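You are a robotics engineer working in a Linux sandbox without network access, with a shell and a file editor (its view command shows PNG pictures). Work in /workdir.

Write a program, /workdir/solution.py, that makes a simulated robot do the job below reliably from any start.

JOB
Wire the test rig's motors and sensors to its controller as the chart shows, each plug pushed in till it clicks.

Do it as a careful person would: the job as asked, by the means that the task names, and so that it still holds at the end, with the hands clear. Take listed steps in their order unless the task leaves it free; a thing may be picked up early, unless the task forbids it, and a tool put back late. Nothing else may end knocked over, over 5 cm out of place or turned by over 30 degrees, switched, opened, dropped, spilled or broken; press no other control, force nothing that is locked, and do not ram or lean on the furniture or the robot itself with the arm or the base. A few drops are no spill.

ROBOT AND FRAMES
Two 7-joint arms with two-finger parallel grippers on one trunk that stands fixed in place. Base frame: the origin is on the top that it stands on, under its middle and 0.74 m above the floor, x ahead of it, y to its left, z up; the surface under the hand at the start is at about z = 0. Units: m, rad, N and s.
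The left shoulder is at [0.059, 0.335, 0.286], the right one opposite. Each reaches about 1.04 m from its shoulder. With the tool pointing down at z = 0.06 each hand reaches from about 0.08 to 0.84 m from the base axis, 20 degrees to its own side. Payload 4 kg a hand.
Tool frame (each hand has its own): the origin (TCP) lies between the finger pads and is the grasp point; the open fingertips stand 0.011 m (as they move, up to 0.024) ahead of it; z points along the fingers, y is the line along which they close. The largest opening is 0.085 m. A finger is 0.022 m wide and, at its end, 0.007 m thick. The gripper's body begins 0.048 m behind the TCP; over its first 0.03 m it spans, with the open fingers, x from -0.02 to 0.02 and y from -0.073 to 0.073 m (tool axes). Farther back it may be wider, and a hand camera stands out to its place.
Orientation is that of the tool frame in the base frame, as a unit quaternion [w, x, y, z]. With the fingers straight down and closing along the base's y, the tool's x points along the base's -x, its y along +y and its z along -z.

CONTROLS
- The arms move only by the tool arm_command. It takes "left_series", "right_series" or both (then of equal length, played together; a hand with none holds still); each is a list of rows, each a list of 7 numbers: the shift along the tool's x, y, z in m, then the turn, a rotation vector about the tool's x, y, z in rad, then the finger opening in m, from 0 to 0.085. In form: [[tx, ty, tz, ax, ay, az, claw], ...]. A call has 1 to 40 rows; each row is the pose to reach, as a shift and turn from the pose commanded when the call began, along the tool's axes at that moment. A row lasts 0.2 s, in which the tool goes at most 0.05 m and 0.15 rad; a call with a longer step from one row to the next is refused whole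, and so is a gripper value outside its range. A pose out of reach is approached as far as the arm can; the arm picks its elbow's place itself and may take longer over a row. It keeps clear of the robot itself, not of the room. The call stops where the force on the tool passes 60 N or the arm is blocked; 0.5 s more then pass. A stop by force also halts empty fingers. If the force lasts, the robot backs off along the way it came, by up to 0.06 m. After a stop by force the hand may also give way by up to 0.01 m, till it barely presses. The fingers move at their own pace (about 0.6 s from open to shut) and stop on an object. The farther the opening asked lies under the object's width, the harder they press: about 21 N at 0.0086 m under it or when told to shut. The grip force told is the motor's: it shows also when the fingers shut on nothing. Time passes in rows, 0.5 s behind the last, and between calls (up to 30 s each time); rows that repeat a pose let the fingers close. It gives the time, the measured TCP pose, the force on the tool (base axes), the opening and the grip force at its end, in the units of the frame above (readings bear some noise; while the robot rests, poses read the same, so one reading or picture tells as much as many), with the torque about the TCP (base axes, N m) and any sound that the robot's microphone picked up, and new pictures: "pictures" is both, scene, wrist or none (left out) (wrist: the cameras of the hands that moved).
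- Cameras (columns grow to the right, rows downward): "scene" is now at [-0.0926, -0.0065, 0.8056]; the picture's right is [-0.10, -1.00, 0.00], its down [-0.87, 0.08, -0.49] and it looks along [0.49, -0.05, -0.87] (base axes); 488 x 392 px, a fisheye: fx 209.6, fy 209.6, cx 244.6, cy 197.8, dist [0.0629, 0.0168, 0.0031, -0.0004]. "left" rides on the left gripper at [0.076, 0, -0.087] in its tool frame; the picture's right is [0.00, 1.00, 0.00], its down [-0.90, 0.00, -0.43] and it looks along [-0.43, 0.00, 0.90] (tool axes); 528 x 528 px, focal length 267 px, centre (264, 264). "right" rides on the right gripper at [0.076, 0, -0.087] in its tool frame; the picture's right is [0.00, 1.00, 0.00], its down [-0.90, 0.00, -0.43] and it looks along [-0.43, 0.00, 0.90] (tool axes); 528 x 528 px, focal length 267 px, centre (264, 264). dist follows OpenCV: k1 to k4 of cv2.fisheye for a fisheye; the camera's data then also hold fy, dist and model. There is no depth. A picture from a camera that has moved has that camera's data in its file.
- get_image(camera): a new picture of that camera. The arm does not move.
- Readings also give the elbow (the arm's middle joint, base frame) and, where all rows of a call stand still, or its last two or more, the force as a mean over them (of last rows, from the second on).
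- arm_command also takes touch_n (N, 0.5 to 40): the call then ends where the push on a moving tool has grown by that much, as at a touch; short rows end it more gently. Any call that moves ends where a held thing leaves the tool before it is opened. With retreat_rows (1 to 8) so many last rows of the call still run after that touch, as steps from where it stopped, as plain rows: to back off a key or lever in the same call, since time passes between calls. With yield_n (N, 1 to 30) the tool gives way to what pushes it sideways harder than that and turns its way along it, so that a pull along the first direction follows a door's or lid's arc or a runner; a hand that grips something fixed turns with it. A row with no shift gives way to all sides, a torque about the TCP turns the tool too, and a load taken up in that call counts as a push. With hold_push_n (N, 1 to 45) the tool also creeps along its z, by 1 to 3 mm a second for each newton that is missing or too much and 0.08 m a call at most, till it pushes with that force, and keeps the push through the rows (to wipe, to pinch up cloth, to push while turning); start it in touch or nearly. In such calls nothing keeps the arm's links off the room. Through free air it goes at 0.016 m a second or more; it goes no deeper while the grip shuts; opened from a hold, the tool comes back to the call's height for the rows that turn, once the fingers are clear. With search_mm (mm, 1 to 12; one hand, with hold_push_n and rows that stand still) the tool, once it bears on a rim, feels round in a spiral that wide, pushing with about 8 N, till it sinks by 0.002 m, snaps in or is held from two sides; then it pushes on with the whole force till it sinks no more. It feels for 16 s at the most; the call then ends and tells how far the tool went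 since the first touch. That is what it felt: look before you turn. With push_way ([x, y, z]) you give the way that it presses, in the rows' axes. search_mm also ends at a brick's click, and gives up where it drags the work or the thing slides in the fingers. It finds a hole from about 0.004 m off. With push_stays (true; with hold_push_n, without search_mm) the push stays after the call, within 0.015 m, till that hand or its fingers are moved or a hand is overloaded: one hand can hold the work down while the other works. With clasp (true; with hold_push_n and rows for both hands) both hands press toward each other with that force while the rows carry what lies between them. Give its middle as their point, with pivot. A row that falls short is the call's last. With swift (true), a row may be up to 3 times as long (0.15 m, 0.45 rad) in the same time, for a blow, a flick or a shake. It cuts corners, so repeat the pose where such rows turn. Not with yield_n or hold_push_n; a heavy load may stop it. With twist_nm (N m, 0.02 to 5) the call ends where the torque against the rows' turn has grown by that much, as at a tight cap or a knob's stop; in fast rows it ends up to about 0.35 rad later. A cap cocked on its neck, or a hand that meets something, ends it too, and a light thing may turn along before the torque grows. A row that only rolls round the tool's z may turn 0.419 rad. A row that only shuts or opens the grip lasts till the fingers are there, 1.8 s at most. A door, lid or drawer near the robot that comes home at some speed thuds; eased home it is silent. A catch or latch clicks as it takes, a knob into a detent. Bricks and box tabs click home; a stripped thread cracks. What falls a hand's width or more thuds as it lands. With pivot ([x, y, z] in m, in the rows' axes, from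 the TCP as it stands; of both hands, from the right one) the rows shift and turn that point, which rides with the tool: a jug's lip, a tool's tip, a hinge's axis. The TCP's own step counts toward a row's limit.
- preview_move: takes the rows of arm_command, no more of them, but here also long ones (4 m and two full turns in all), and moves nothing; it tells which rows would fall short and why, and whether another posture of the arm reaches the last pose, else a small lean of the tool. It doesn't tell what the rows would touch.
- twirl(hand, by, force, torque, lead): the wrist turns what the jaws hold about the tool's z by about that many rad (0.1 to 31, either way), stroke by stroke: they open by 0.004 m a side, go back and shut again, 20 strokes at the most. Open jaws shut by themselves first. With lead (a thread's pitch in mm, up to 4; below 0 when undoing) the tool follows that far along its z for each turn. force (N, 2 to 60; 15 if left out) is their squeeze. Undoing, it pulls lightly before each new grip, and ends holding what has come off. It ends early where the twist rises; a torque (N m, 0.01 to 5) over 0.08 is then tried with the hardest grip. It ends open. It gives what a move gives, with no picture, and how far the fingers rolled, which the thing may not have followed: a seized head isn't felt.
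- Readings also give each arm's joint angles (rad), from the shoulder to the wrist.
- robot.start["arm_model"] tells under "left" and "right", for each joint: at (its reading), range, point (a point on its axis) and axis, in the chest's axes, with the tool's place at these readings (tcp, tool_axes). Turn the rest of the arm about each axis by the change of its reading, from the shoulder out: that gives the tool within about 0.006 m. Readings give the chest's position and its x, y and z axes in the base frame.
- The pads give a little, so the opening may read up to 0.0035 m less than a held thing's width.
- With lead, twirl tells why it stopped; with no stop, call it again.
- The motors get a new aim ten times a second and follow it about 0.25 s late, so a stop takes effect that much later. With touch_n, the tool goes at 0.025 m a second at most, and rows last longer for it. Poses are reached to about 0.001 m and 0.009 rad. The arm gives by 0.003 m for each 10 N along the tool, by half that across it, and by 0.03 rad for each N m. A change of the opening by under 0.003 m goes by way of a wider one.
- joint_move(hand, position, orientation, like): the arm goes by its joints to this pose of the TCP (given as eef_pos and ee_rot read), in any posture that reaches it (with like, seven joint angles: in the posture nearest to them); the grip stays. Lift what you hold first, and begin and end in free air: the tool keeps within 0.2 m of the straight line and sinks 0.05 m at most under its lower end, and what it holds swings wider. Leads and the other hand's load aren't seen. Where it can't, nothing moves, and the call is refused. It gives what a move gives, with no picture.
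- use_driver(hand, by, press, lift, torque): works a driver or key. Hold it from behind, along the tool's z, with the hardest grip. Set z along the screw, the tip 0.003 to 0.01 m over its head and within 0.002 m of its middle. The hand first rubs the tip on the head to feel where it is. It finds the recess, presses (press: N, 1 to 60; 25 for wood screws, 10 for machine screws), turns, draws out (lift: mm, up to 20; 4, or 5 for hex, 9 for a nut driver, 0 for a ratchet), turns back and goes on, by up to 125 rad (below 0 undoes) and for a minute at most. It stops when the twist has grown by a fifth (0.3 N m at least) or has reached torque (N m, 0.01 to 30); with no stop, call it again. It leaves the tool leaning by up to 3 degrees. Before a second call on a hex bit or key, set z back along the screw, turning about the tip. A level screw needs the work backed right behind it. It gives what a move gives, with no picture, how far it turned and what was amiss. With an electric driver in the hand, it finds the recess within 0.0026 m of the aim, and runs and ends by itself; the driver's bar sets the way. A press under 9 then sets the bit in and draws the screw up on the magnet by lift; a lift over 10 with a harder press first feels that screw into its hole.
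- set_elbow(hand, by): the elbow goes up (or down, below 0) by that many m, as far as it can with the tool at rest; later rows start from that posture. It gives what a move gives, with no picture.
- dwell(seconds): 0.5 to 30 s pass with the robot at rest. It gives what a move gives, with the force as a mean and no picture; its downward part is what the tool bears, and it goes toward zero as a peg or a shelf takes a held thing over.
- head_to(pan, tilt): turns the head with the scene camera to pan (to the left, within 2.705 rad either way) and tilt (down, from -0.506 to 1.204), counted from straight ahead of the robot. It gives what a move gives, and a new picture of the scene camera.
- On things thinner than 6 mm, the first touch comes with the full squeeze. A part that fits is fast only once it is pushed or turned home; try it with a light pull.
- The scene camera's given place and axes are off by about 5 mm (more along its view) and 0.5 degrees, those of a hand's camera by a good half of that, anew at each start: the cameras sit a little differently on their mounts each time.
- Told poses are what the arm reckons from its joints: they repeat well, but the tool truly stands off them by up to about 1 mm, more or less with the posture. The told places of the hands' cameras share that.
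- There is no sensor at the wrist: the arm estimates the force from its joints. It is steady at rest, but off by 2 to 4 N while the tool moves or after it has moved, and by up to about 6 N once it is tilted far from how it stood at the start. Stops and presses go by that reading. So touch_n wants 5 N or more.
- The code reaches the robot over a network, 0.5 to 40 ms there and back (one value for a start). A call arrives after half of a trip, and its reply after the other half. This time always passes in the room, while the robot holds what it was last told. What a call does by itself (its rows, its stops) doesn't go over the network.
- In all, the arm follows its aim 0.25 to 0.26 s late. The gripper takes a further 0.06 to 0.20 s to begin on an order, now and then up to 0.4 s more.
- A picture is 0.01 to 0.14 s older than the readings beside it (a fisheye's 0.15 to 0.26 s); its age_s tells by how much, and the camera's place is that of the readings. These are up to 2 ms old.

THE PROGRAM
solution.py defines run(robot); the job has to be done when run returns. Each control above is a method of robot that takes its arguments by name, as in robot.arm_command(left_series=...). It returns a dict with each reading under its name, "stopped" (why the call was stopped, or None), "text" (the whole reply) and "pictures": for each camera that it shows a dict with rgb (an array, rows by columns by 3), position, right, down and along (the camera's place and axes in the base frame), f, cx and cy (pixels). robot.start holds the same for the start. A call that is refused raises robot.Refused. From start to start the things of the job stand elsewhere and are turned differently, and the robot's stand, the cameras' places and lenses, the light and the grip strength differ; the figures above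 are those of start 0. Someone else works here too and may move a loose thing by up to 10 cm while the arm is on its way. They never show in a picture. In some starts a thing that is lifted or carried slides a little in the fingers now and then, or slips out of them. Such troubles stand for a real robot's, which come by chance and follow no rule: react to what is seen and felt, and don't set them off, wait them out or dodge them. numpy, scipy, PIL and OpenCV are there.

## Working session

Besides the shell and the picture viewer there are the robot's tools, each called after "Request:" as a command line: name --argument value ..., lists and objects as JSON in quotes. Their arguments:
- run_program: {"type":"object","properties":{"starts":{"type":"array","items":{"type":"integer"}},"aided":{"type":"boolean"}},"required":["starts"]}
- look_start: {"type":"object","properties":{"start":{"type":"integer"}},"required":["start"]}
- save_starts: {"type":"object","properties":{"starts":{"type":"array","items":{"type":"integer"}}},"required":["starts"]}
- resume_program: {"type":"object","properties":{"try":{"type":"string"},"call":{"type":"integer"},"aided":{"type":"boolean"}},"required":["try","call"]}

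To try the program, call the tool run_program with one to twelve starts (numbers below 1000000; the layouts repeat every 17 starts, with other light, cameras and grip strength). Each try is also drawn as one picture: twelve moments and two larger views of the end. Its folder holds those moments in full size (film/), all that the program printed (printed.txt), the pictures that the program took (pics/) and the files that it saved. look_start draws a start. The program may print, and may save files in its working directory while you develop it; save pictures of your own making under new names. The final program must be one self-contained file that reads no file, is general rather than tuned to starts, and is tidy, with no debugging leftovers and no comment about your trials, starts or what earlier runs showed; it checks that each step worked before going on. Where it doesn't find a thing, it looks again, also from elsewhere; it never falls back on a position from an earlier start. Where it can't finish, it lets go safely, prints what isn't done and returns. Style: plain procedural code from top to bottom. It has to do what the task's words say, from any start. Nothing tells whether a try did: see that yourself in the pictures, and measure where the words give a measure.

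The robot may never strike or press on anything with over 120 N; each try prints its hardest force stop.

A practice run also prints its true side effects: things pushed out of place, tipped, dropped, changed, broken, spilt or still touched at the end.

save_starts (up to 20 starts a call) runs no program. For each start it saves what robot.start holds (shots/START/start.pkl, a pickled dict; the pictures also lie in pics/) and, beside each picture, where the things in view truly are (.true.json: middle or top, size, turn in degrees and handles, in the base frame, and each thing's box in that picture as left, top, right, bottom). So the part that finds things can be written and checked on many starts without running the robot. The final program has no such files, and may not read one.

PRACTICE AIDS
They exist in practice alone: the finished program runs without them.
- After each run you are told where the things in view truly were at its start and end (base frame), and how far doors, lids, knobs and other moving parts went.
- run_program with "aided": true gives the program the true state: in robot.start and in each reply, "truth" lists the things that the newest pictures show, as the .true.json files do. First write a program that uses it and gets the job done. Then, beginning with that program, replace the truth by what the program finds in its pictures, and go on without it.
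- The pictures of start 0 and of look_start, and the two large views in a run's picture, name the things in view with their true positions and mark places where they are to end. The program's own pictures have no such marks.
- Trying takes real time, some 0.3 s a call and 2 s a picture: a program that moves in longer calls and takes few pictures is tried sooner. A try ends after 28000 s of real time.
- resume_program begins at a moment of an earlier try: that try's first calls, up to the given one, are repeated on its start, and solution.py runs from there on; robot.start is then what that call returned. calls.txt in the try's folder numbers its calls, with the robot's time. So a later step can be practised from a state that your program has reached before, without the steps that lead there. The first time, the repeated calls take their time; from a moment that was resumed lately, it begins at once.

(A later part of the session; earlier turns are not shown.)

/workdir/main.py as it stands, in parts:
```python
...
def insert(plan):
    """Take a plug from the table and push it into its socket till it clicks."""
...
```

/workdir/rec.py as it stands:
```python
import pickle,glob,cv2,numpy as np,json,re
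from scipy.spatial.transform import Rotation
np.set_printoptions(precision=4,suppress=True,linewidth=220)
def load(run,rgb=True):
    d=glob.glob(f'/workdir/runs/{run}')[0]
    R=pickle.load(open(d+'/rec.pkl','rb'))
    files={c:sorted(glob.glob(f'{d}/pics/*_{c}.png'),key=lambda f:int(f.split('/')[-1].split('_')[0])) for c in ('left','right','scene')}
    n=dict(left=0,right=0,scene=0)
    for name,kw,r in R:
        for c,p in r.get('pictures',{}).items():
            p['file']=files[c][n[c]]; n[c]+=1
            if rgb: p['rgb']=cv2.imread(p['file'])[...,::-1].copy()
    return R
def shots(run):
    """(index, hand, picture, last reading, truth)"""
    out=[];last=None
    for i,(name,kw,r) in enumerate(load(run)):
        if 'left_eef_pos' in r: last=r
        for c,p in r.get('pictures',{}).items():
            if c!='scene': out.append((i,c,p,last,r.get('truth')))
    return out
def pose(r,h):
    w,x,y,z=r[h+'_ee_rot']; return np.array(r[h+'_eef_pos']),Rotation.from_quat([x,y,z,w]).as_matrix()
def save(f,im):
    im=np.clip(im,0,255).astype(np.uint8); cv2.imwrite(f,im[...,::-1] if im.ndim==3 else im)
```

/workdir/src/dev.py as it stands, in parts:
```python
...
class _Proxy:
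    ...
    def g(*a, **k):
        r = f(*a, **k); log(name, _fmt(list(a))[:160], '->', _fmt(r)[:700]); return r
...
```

```bash
cd /workdir && ls runs && python tmp/lg.py 007_start10 | cut -c1-220 | head -150
```

```text
002_start0
003_start0
004_start0
005_start14
005_start2
005_start4
005_start7
006_start0
006_start1
006_start10
006_start12
006_start15
006_start3
006_start5
006_start7
007_start0
007_start1
007_start10
007_start12
#6 RIG (0.41, -0.094, -89.0)
#28 t74 PLAN insert left [ 0.276 -0.396 0.006] yaw:-1.570 pitch 0.180 0.000 socket -0.200 cost 0.594
#38 t96 slid -0.0005 mouth [-0.0008 -0.001 0.036 ]
#44 row 3 (left hand): SANK | the left went: [0.0034, 0.0024, -0.0001] | heard: snap 
#44 t111 end True [0.0008 0.0023 0.0002] [-1.1 0.5 -0.6]
#52 t126 PLAN shift right [ 0.272 -0.102 0.002 ] yaw:0.998 cable:True} pitch 0.000 0.000 socket -0.065 cost 0.966 [21.878 21.943 21.734 21.943 21.934 21.934 5.123 21.878 21.734] [0.258 0.022 0.006] ya
#66 t154 PLAN insert left [0.309 0.000 0.006] yaw:0.860 pitch 0.420 0.000 socket -0.065 cost 0.402 [ 2.293 21.897 21.794 21.888 21.766 21.888 21.897 18.794 21.766] None
#74 t166 slid 0.0003 mouth [-0.0023 -0.0004 0.036 ]
#80 row 3 (left hand): SANK | the left went: [0.004, 0.0001, 0.0] | heard: snap 
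#80 t175 end True [ 0.0027 -0.0006 0.0002] [-0.6 0.4 -0.4]
#87 t181 PLAN insert left [ 0.148 -0.180 0.006] yaw:-2.023 pitch 0.080 0.000 socket -0.134 cost 1.633
#95 t201 slid -0.0001 mouth [-0.0007 -0.0015 0.036 ]
#99 row 3 (left hand): SANK | the left went: [0.003, 0.0013, -0.0002] | heard: snap 
#99 t213 end True [0.0003 0.0017 0.0001] [-0.4 -0.7 -0.5]
#107 t226 PLAN shift right [0.229 0.086 0.002 ] yaw:1.280 cable:True} pitch 0.000 0.000 socket -0.032 cost 0.790 [21.608 21.551 4.968 7.551 1.837 21.608 21.521] [0.220 0.096 0.006] yaw:1.574}
#121 t245 PLAN insert right [0.225 0.096 0.006] yaw:1.389 pitch 0.080 0.000 socket -0.032 cost 0.000 [ 1.603 21.606 21.611 8.540 7.614 21.606 21.524] None
#129 t260 slid 0.0001 mouth [0.0021 0. 0.036 ]
#134 heard: snap
#134 t267 end True [ 0.0008 -0.0003 -0.0002] [-11.8 -0.1 1.7]
#141 t273 PLAN insert right [0.138 0.201 0.006] yaw:1.540 pitch 0.080 0.000 socket 0.185 cost 2.033
#149 t289 slid -0.0005 mouth [ 0.0014 -0.0005 0.036 ]
#152 heard: snap
#152 t294 end True [0.0003 0.0004 0.0001] [-8.5 -2.9 2. ]
#160 t307 PLAN shift left [ 0.118 -0.241 0.006] yaw:-1.662 pitch 0.080 0 socket 0.066 cost 0.450 [12.060 4.272 18.581 21.241 5.598] [ 0.100 -0.205 0.006] yaw:-1.974}
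#161 left hand out of reach, approached as far as the arm can: row 20 (row 20: the arm would meet the other arm; short by 0.017 m and 0.035 rad)
#161 t312 take None
#164 t315 PLAN shift left [ 0.120 -0.192 0.002 ] yaw:-1.695 cable:True} pitch 0.000 0.000 socket 0.066 cost 0.790 [12.483 21.259 18.871 4.312 5.530] [ 0.099 -0.204 0.006] yaw:-1.962}
#178 t339 PLAN insert left [ 0.097 -0.205 0.006] yaw:-1.933 pitch 0.080 0.000 socket 0.066 cost 0.000 [ 1.379 21.282 15.086 19.573 6.730] None
#186 t357 slid -0.0001 mouth [-0.0007 -0.0005 0.036 ]
#191 heard: snap
#191 t364 end True [ 0.0011 -0.0003 0.0003] [-9.9 1.6 2.8]
#199 t376 PLAN shift right [0.280 0.052 0.002 ] yaw:1.508 cable:True} pitch 0.000 0.000 socket 0.266 cost 1.825 None [0.223 0.179 0.006] yaw:1.840}
#216 t400 PLAN insert right [0.229 0.179 0.006] yaw:1.887 pitch 0.080 0.000 socket 0.266 cost 1.103
#224 t417 slid -0.0003 mouth [ 0.0021 -0.0005 0.036 ]
#229 heard: snap
#229 t424 end True [-0.0004 -0.0002 0.0001] [-8.5 -4. 0.4]
#234 RIG (0.412, -0.094, -89.0)
#237 t438 PLAN shift left [ 0.289 -0.195 0.006] yaw:-1.299 pitch 0.080 0.170 socket 0.033 cost 0.535 [19.700 21. 1.180] [ 0.109 -0.123 0.006] yaw:-2.534}
#243 heard: pop
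#251 t463 PLAN insert left [ 0.109 -0.127 0.006] yaw:-2.960 pitch 0.080 0.000 socket 0.033 cost 0.000 [21. 1.439 9.598 21. ] None
#259 t485 slid -0.0003 mouth [ 0.0007 -0.0015 0.036 ]
#263 row 10 (left hand): TOUCH 
#264 row 3 (left hand): SANK | the left went: [0.0121, 0.0021, 0.0011] | heard: snap 
#264 t496 end True [0.0022 0.0013 0.0014] [-0.9 0.2 -1. ]
#271 t503 PLAN shift left [ 0.281 -0.044 0.002 ] yaw:0.213 cable:True} pitch 0.000 0.000 socket -0.065 cost 0.790 [21. 18.490 2.111] [ 0.291 -0.169 0.006] yaw:-0.227}
#286 t524 PLAN insert left [ 0.281 -0.127 0.006] yaw:-0.166 pitch 0.080 0.000 socket -0.065 cost 0.366 [21. 21. 2.443] None
#291 heard: thud
#294 t536 slid -0.0003 mouth [ 0. -0.0005 0.036 ]
#296 row 11 (left hand): TOUCH 
#297 row 3 (left hand): SANK | the left went: [0.0069, 0.0008, 0.0045] 
#297 t545 end False [-0.0025 -0.0002 0.0046] [-1. -0.3 -0.7]
#309 t558 PLAN insert left [ 0.285 -0.112 0.006] yaw:0.226 pitch 0.080 0.000 socket -0.065 cost 0.482 [21. 2.995 21. ] None
#311 t564 take None
#317 t570 PLAN insert left [ 0.285 -0.112 0.006] yaw:0.211 pitch 0.080 0.000 socket -0.065 cost 0.769 [21. 3.24 21. ] None
#319 t575 take None
#325 t581 PLAN shift left [ 0.285 -0.112 0.006] yaw:0.226 pitch 0.080 0 socket -0.065 cost 0.833 [21. 3.271 21. ] [ 0.195 -0.094 0.006] yaw:0.821}
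#331 heard: pop
#338 t602 PLAN shift left [ 0.314 -0.13 0.006] yaw:-0.241 pitch 0.080 0 socket -0.032 cost 0.450 [21. 3.472 3.559 21. ] [ 0.242 -0.31 0.006] yaw:-1.143}
#354 t629 PLAN insert left [ 0.233 -0.251 0.006] yaw:-1.767 pitch 0.080 0.000 socket -0.032 cost 0.035 [16.018 3.805 10.300 6.390] None
#362 t647 slid -0.0003 mouth [ 0.0007 -0.001 0.036 ]
#368 RIG (0.413, -0.092, -89.0)
#368 the left went: [0.0019, 0.0038, 0.0]
#368 t670 end False [0.0034 0.0042 0.0026] [-6.9 1. -0.8]
#378 t686 PLAN insert left [ 0.239 -0.235 0.006] yaw:-1.632 pitch 0.080 0.000 socket -0.032 cost 0.400 [ 7.848 18. 11.969 4.580] None
#386 t702 slid -0.0001 mouth [0.002 0.003 0.036]
#392 row 3 (left hand): SANK | the left went: [0.0007, 0.0008, 0.0015] 
#392 t714 end False [ 0.0024 -0.0001 0.0028] [-0.9 0.3 -0.5]
#404 t731 PLAN insert left [ 0.239 -0.226 0.006] yaw:-1.329 pitch 0.080 0.000 socket -0.032 cost 0.750 [19.262 7.284 11.823 13.457 18.600] None
#412 t748 slid -0.0001 mouth [0.0027 0.004 0.036 ]
#418 RIG (0.416, -0.092, -89.0)
#418 the left went: [0.0047, -0.0006, 0.0036]
#418 t772 end False [ 0.0072 -0.0019 0.0037] [-7.1 -7. -4.6]
#434 t801 real time 2348.5401 cpu 95.9567
```

View /workdir/start0/pics/000_scene.png

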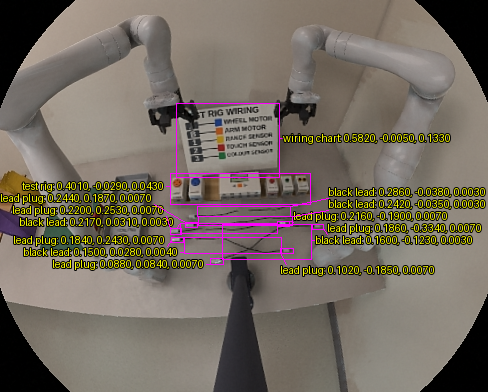

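```bash
cd /workdir && ls runs/007_start10 runs/007_start10/film; ls runs/007_start10/pics | wc -l; python - <<'E'
import sys; sys.path.insert(0,'/workdir')
from rec import *
R=load('007_start10',False)
for i,(n,kw,r) in enumerate(R):
    if r.get('pictures') and 228<i<345: print(i,n,[p['file'].split('/')[-1] for p in r['pictures'].values()])
print(R[235][2]['truth'])
print(R[243][2]['text'])
E
```

```text
runs/007_start10:
calls.txt
film
film.png
log.txt
pics
printed.txt
rec.pkl
solution.py

runs/007_start10/film:
00_0s.png
01_52s.png
02_81s.png
03_117s.png
04_154s.png
05_201s.png
06_251s.png
07_315s.png
08_390s.png
09_524s.png
10_650s.png
11_801s.png
180
235 get_image ['269_right.png']
239 get_image ['274_left.png']
250 get_image ['285_left.png']
253 get_image ['289_left.png']
257 get_image ['293_left.png']
259 get_image ['295_left.png']
270 get_image ['307_left.png']
273 get_image ['310_left.png']
285 get_image ['323_left.png']
288 get_image ['326_left.png']
292 get_image ['330_left.png']
294 get_image ['332_left.png']
306 get_image ['345_left.png']
308 get_image ['347_left.png']
311 get_image ['350_left.png']
314 get_image ['353_left.png']
316 get_image ['355_left.png']
319 get_image ['358_left.png']
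322 get_image ['361_left.png']
324 get_image ['363_left.png']
327 get_image ['367_left.png']
337 get_image ['377_left.png']
340 get_image ['380_left.png']
[{'name': 'black lead', 'centre': [0.224, 0.034, 0.018], 'corners': [[0.173, 0.078, 0.006], [0.166, 0.001, 0.005], [0.318, -0.03, 0.036], [0.316, 0.09, 0.036]], 'top_z': 0.037}, {'name': 'lead plug', 'centre': [0.338, 0.09, 0.036], 'size': [0.015, 0.013, 0.047], 'yaw': -89.0, 'tilt': 90, 'foot_top_z': [0.029, 0.043]}, {'name': 'lead plug', 'centre': [0.34, -0.03, 0.036], 'size': [0.015, 0.013, 0.047], 'yaw': -89.0, 'tilt': 90, 'foot_top_z': [0.029, 0.043]}, {'name': 'black lead', 'centre': [0.228, -0.187, 0.018], 'corners': [[0.182, -0.147, 0.005], [0.168, -0.227, 0.008], [0.321, -0.231, 0.036], [0.32, -0.129, 0.036]], 'top_z': 0.037}, {'name': 'lead plug', 'centre': [0.342, -0.128, 0.036], 'size': [0.015, 0.013, 0.047], 'yaw': -89.0, 'tilt': 90, 'foot_top_z': [0.029, 0.043]}, {'name': 'lead plug', 'centre': [0.342, -0.231, 0.036], 'size': [0.015, 0.013, 0.047], 'yaw': -89.0, 'tilt': 90, 'foot_top_z': [0.029, 0.043]}, {'name': 'black lead', 'centre': [0.229, -0.234, 0.018], 'corners': [[0.183, -0.193, 0.005], [0.172, -0.278, 0.007], [0.322, -0.296, 0.036], [0.321, -0.162, 0.036]], 'top_z': 0.036}, {'name': 'lead plug', 'centre': [0.342, -0.161, 0.036], 'size': [0.015, 0.013, 0.047], 'yaw': -89.0, 'tilt': 90, 'foot_top_z': [0.029, 0.043]}, {'name': 'lead plug', 'centre': [0.344, -0.295, 0.036], 'size': [0.015, 0.013, 0.047], 'yaw': -89.0, 'tilt': 90, 'foot_top_z': [0.029, 0.043]}, {'name': 'black lead', 'centre': [0.232, -0.095, 0.003], 'corners': [[0.191, -0.291, 0.007], [0.191, -0.291, 0.007], [0.265, 0.102, 0.007], [0.265, 0.102, 0.007]], 'top_z': 0.007}, {'name': 'lead plug', 'centre': [0.266, 0.124, 0.007], 'size':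 [0.015, 0.013, 0.047], 'yaw': -3.0, 'tilt': 90, 'foot_top_z': [0.0, 0.013]}, {'name': 'lead plug', 'centre': [0.187, -0.312, 0.007], 'size': [0.015, 0.013, 0.047], 'yaw': 169.0, 'tilt': 90, 'foot_top_z': [0.0, 0.013]}, {'name': 'black lead', 'centre': [0.256, 0.013, 0.011], 'corners': [[0.282, -0.179, 0.007], [0.282, -0.179, 0.007], [0.314, 0.169, 0.037], [0.267, 0.156, 0.025]], 'top_z': 0.037}, {'name': 'lead plug', 'centre': [0.336, 0.17, 0.036], 'size': [0.015, 0.013, 0.047], 'yaw': -89.0, 'tilt': 89, 'foot_top_z': [0.029, 0.043]}, {'name': 'lead plug', 'centre': [0.288, -0.2, 0.007], 'size': [0.015, 0.013, 0.047], 'yaw': -165.0, 'tilt': 90, 'foot_top_z': [0.0, 0.013]}, {'name': 'test rig', 'centre': [0.412, -0.094, 0.043], 'size': [0.62, 0.12, 0.086], 'yaw': -89.0, 'tilt': 0, 'foot_top_z': [0.0, 0.086]}]
clock: 452.2
left_eef_pos: [0.114, -0.1184, 0.0696]
left_ee_rot: [0.011, 0.954, 0.298, -0.042]
left_ft_force: [0.9, 0.7, -0.9]
left_ft_torque: [-0.27, 0.27, -0.07]
left_finger_gap: 0.0155
left_grip_force: 43.6
left_joint angles: [0.67, 1.253, -1.478, 1.826, -1.869, -1.321, 0.08]
left_elbow: [0.3791, 0.092, 0.423]
right_eef_pos: [0.5492, -0.2397, 0.5794]
right_ee_rot: [0.339, 0.0, 0.941, -0.001]
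right_ft_force: [-1.0, -1.5, -2.5]
right_ft_torque: [0.33, -0.54, 0.07]
right_finger_gap: 0.0851
right_grip_force: 0.0
right_joint angles: [-0.806, 0.325, -1.669, 1.157, -2.347, -1.447, -0.649]
right_elbow: [0.14, -0.4309, 0.6869]
left joints allow a turn about the tool's z of: [2.967, -4.014]
chest position: [0.0001, 0.0001, 0.2858]
chest axes: [[1.0, 0.0, 0.0], [0.0, 1.0, 0.0], [0.0, 0.0, 1.0]]
head pan, tilt: [0.026, 0.923]
heard: pop
```

```bash
cd /workdir && cat tmp/grid.py; python tmp/grid.py tmp/g.png 2 1.5 1 runs/007_start10/pics/{269_right,285_left,307_left,323_left}.png
```

```text
import sys,cv2,numpy as np
# usage: grid.py out cols scale rot files...
out,cols,sc,rot=sys.argv[1],int(sys.argv[2]),float(sys.argv[3]),int(sys.argv[4])
ims=[]
for f in sys.argv[5:]:
    im=cv2.imread(f)
    if rot: im=np.ascontiguousarray(im[::-1,::-1])
    im=cv2.resize(im,None,fx=sc,fy=sc,interpolation=cv2.INTER_CUBIC if sc>1 else cv2.INTER_AREA)
    cv2.putText(im,f.split('/')[-1][:-4],(3,14),0,0.5,(0,255,255),1)
    ims.append(im)
H=max(i.shape[0] for i in ims);W=max(i.shape[1] for i in ims)
ims=[cv2.copyMakeBorder(i,0,H-i.shape[0],0,W-i.shape[1],0) for i in ims]
while len(ims)%cols: ims.append(np.zeros_like(ims[0]))
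cv2.imwrite(out,np.vstack([np.hstack(ims[i:i+cols]) for i in range(0,len(ims),cols)]))
```

View /workdir/tmp/g.png

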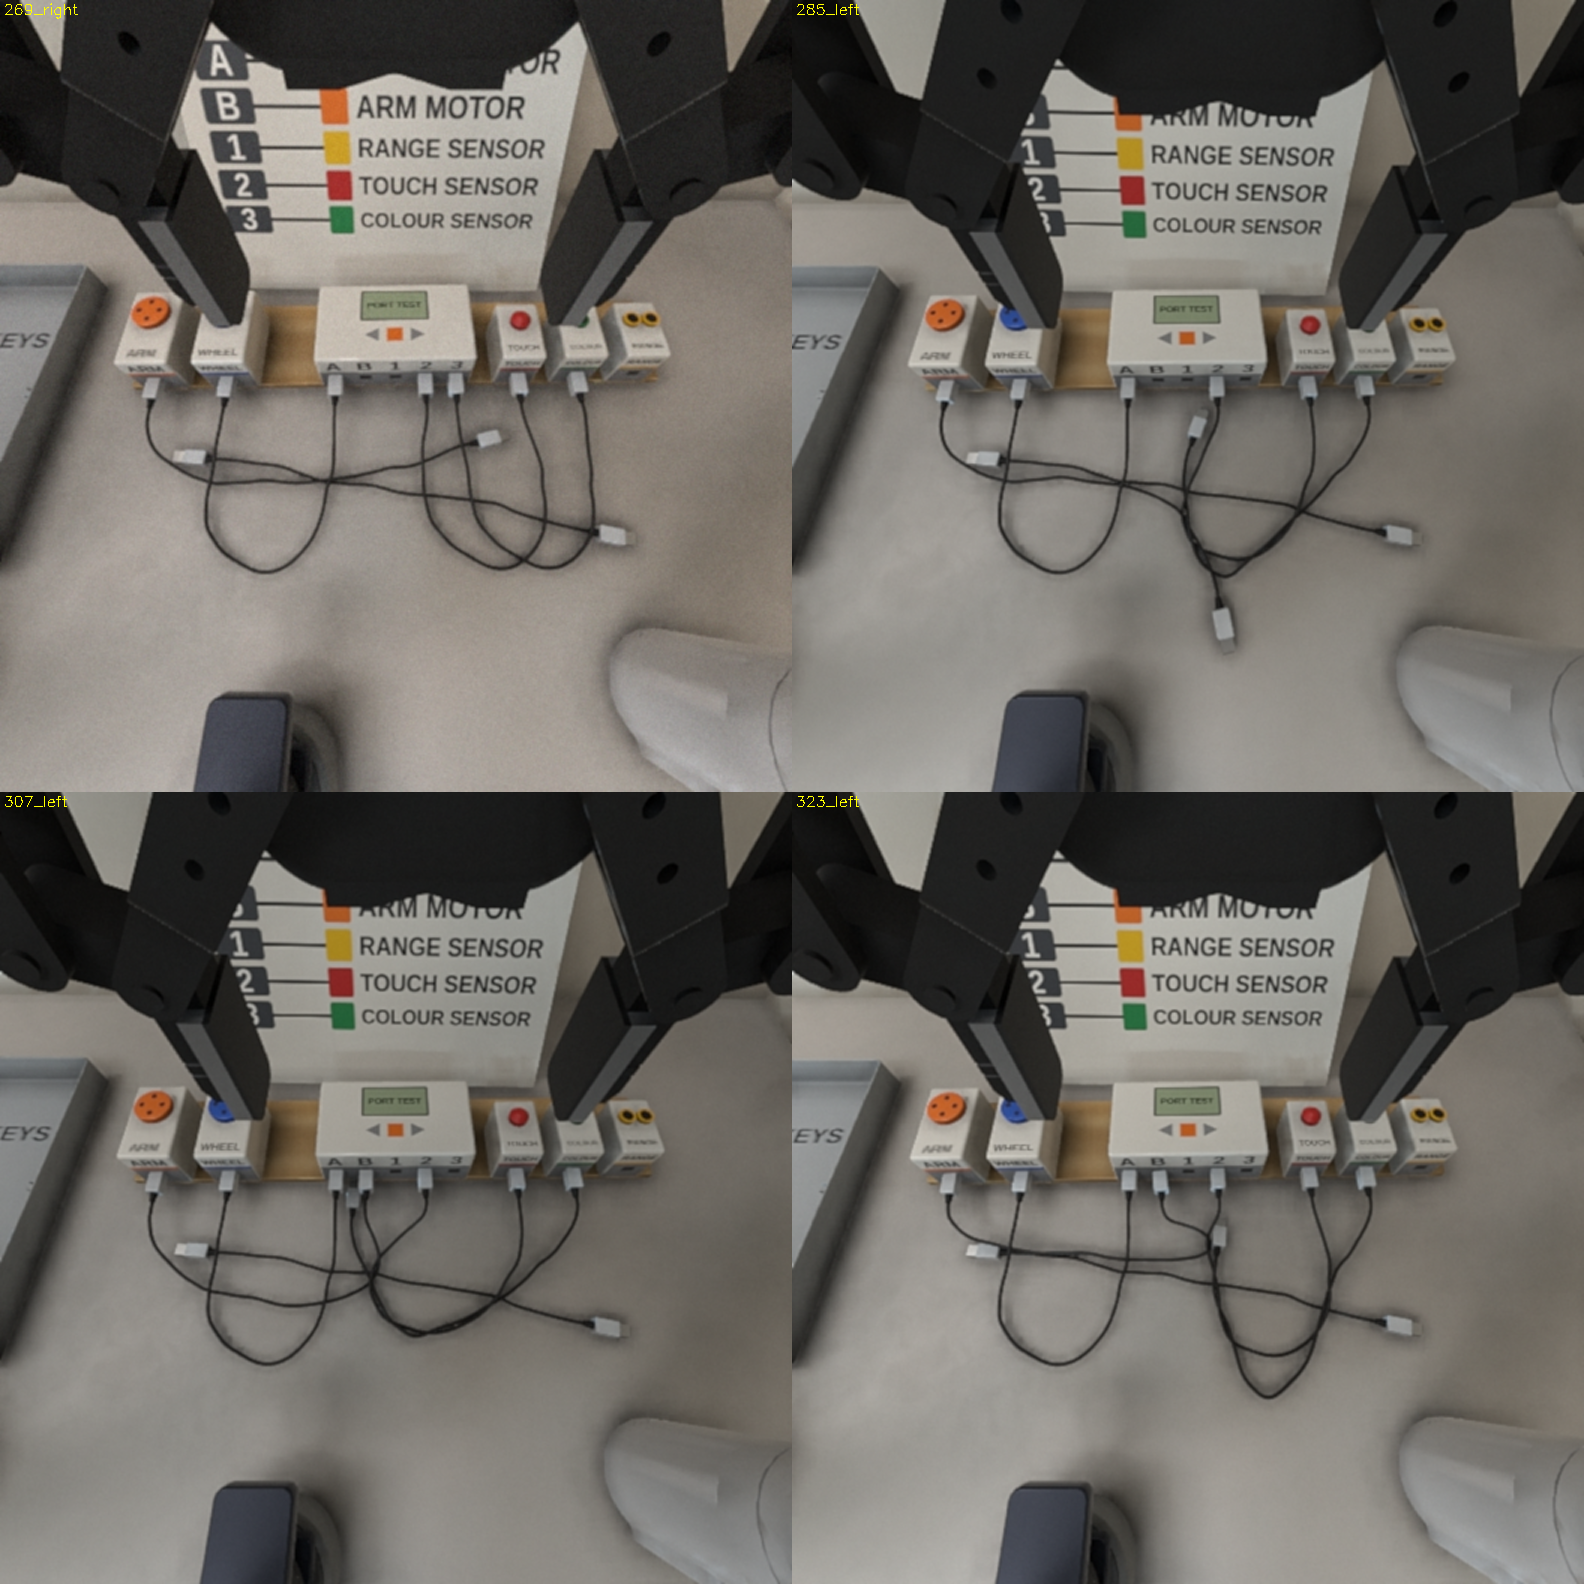

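```bash
cd /workdir && ls shots shots/0 shots/0/pics 2>/dev/null | head -40; cat > tmp/lay.py <<'E'
import json,glob,numpy as np,cv2
W=[]
for s in range(17):
    T=json.load(open(glob.glob(f'shots/{s}/**/*scene.true.json',recursive=True)[0]))
    T=T if isinstance(T,list) else T.get('things',T)
    im=np.full((230,500,3),255,np.uint8)
    P=lambda p:(int(250-p[1]*500),int(215-p[0]*500))
    cv2.circle(im,P((0,0)),20,(0,0,0),-1)
    for sy in (1,-1): cv2.circle(im,P((0.06,0.333*sy)),30,(200,200,200),-1)
    for t in T:
        if t['name']=='test rig':
            c=np.array(t['centre'][:2]); a=np.radians(t['yaw']+90); h=np.array([np.cos(a),np.sin(a)]); l=np.array([-h[1],h[0]])
            f=c-0.059*h
            cv2.line(im,P(f+0.31*l),P(f-0.31*l),(0,100,200),2)
            for k in (.265,.185,.066,.033,0,-.033,-.066,-.135,-.2,-.265): cv2.circle(im,P(f+k*l),3,(0,0,200),-1)
            for d in (0.1,0.2): cv2.line(im,P(f+0.31*l-d*h),P(f-0.31*l-d*h),(220,220,220),1)
            cv2.putText(im,'%d face %.3f %.3f'%(s,*f),(3,14),0,0.5,(0,0,0),1)
        if t['name']=='lead plug':
            c=np.array(t['centre'][:2]); a=np.radians(t['yaw']+90); h=np.array([np.cos(a),np.sin(a)])
            cv2.line(im,P(c-0.02*h),P(c+0.02*h),(200,100,0),6)
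        if t['name']=='black lead':
            q=np.array(t['corners'])[:,:2]; q=q[np.argsort(q[:,1])]
            cv2.polylines(im,[np.array([P(p) for p in q])],False,(0,0,0),1)
    W.append(cv2.copyMakeBorder(im,1,1,1,1,0))
W.append(W[0]*0)
cv2.imwrite('tmp/g.png',np.vstack([np.hstack(W[i:i+3]) for i in range(0,18,3)]))
E
python tmp/lay.py
```

```text
shots:
0
1
10
11
12
13
14
15
16
2
3
4
5
6
7
8
9

shots/0:
pics
start.pkl

shots/0/pics:
000_left.json
000_left.png
000_left.true.json
000_right.json
000_right.png
000_right.true.json
000_scene.json
000_scene.png
000_scene.true.json
```

View /workdir/tmp/g.png

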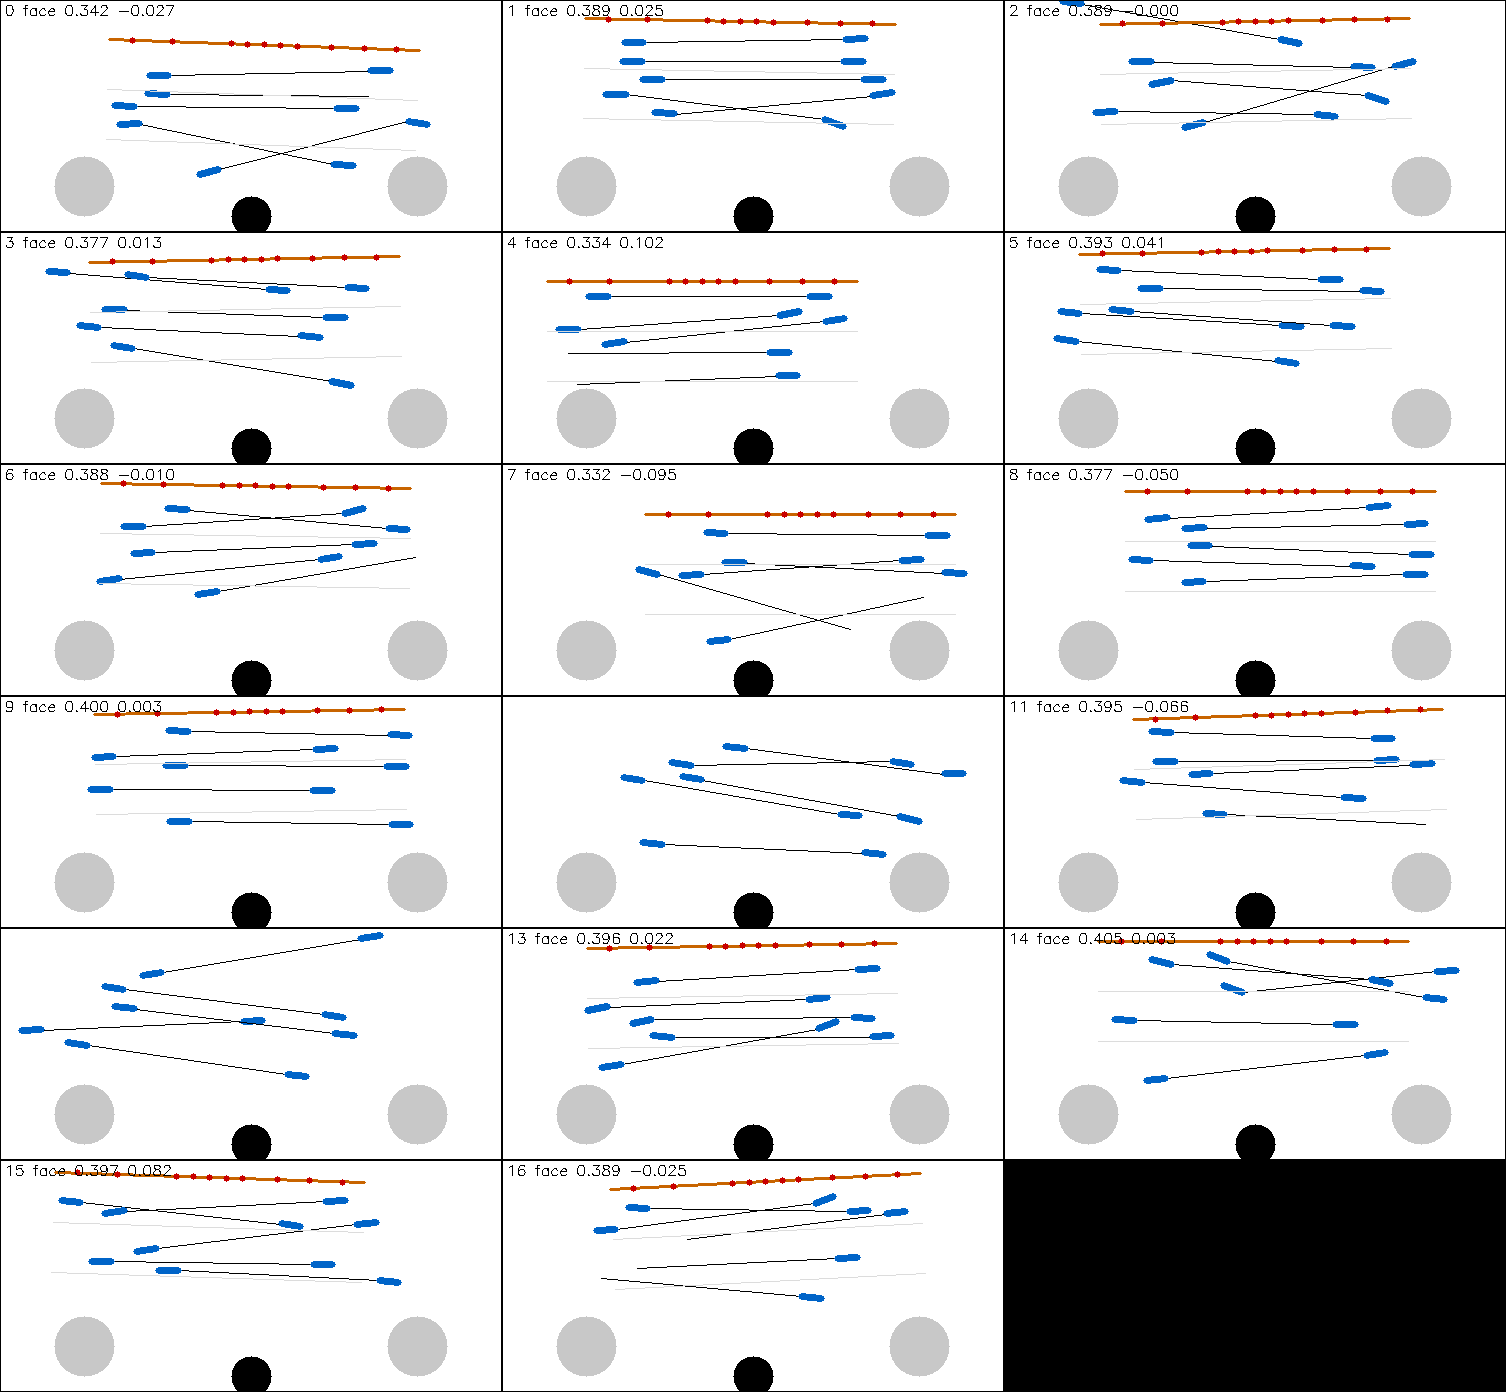

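```bash
cd /workdir && cat > tmp/ov.py <<'E'
# overview pictures of a run, cropped: ov.py RUN [from to] 
import sys; sys.path.insert(0,'/workdir')
from rec import *
run=sys.argv[1]; a=int(sys.argv[2]) if len(sys.argv)>2 else 0; b=int(sys.argv[3]) if len(sys.argv)>3 else 9999
cols=int(sys.argv[4]) if len(sys.argv)>4 else 4
R=load(run,False); ims=[]; last=None
for i,(n,kw,r) in enumerate(R):
    if 'left_eef_pos' in r: last=r
    for c,p in r.get('pictures',{}).items():
        if c=='scene' or not a<=i<=b or i<20: continue
        pos,ax=pose(last,c)
        if pos[2]>0.3 and pos[0]<0.33:
            im=np.ascontiguousarray(cv2.imread(p['file'])[::-1,::-1][195:480,20:508])
            cv2.putText(im,'#%d'%i,(3,14),0,0.5,(0,0,255),1); ims.append(im)
while len(ims)%cols: ims.append(ims[0]*0)
im=np.vstack([np.hstack(ims[i:i+cols]) for i in range(0,len(ims),cols)])
if cols<3: im=cv2.resize(im,None,fx=1.6,fy=1.6,interpolation=cv2.INTER_CUBIC)
cv2.imwrite('/workdir/tmp/g.png',im)
E
python tmp/ov.py 007_start12; python tmp/lg.py 007_start12 | grep -E "PLAN|pop|thud" | cut -c1-110
```

```text
#27 t65 PLAN insert left [ 0.414 -0.237 0.006] yaw:-1.404 pitch 0.080 0.000 socket -0.201 cost 0.155
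#48 t107 PLAN shift right [0.357 0.232 0.006] yaw:0.996 pitch 0.420 -0.330 socket -0.067 cost 0.785 [ 1.816 5.
#63 t134 PLAN insert right [0.209 0.235 0.006] yaw:1.495 pitch 0.080 0.000 socket -0.067 cost 0.000 [ 6.104 21
#86 t167 PLAN insert right [0.311 0.271 0.006] yaw:1.449 pitch 0.080 0.000 socket 0.184 cost 1.405
#108 t211 PLAN insert left [ 0.271 -0.061 0.006] yaw:-1.449 pitch 0.080 0.000 socket 0.065 cost 0.000 [21.495 
#128 t239 PLAN insert left [ 0.137 -0.089 0.006] yaw:-1.737 pitch 0.080 0.000 socket -0.135 cost 1.982
#148 t274 PLAN insert right [0.202 0.335 0.006] yaw:1.570 pitch 0.080 0.000 socket -0.034 cost 0.205 [21.223 2
#170 t309 PLAN insert left [ 0.219 -0.185 0.006] yaw:-1.677 pitch 0.080 0.000 socket -0.266 cost 1.846
#189 t344 PLAN insert right [0.274 0.227 0.006] yaw:1.374 pitch 0.080 0.000 socket -0.001 cost 0.000 [18. 1.50
#209 t390 PLAN shift left [0.234 0.11 0.002 ] yaw:-1.309 cable:True} pitch 0.000 0.000 socket 0.031 cost 2.942
#225 t418 PLAN shift right [0.231 0.306 0.002 ] yaw:1.557 cable:True} pitch 0.000 0.000 socket 0.264 cost 2.65
#240 t447 PLAN insert left [0.299 0.198 0.006] yaw:0.619 pitch 0.000 0.000 socket 0.264 cost 1.816
#260 t474 PLAN insert left [0.272 0.000 0.006] yaw:-1.600 pitch 0.080 0.000 socket 0.031 cost 0.400 [0.907] No
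```

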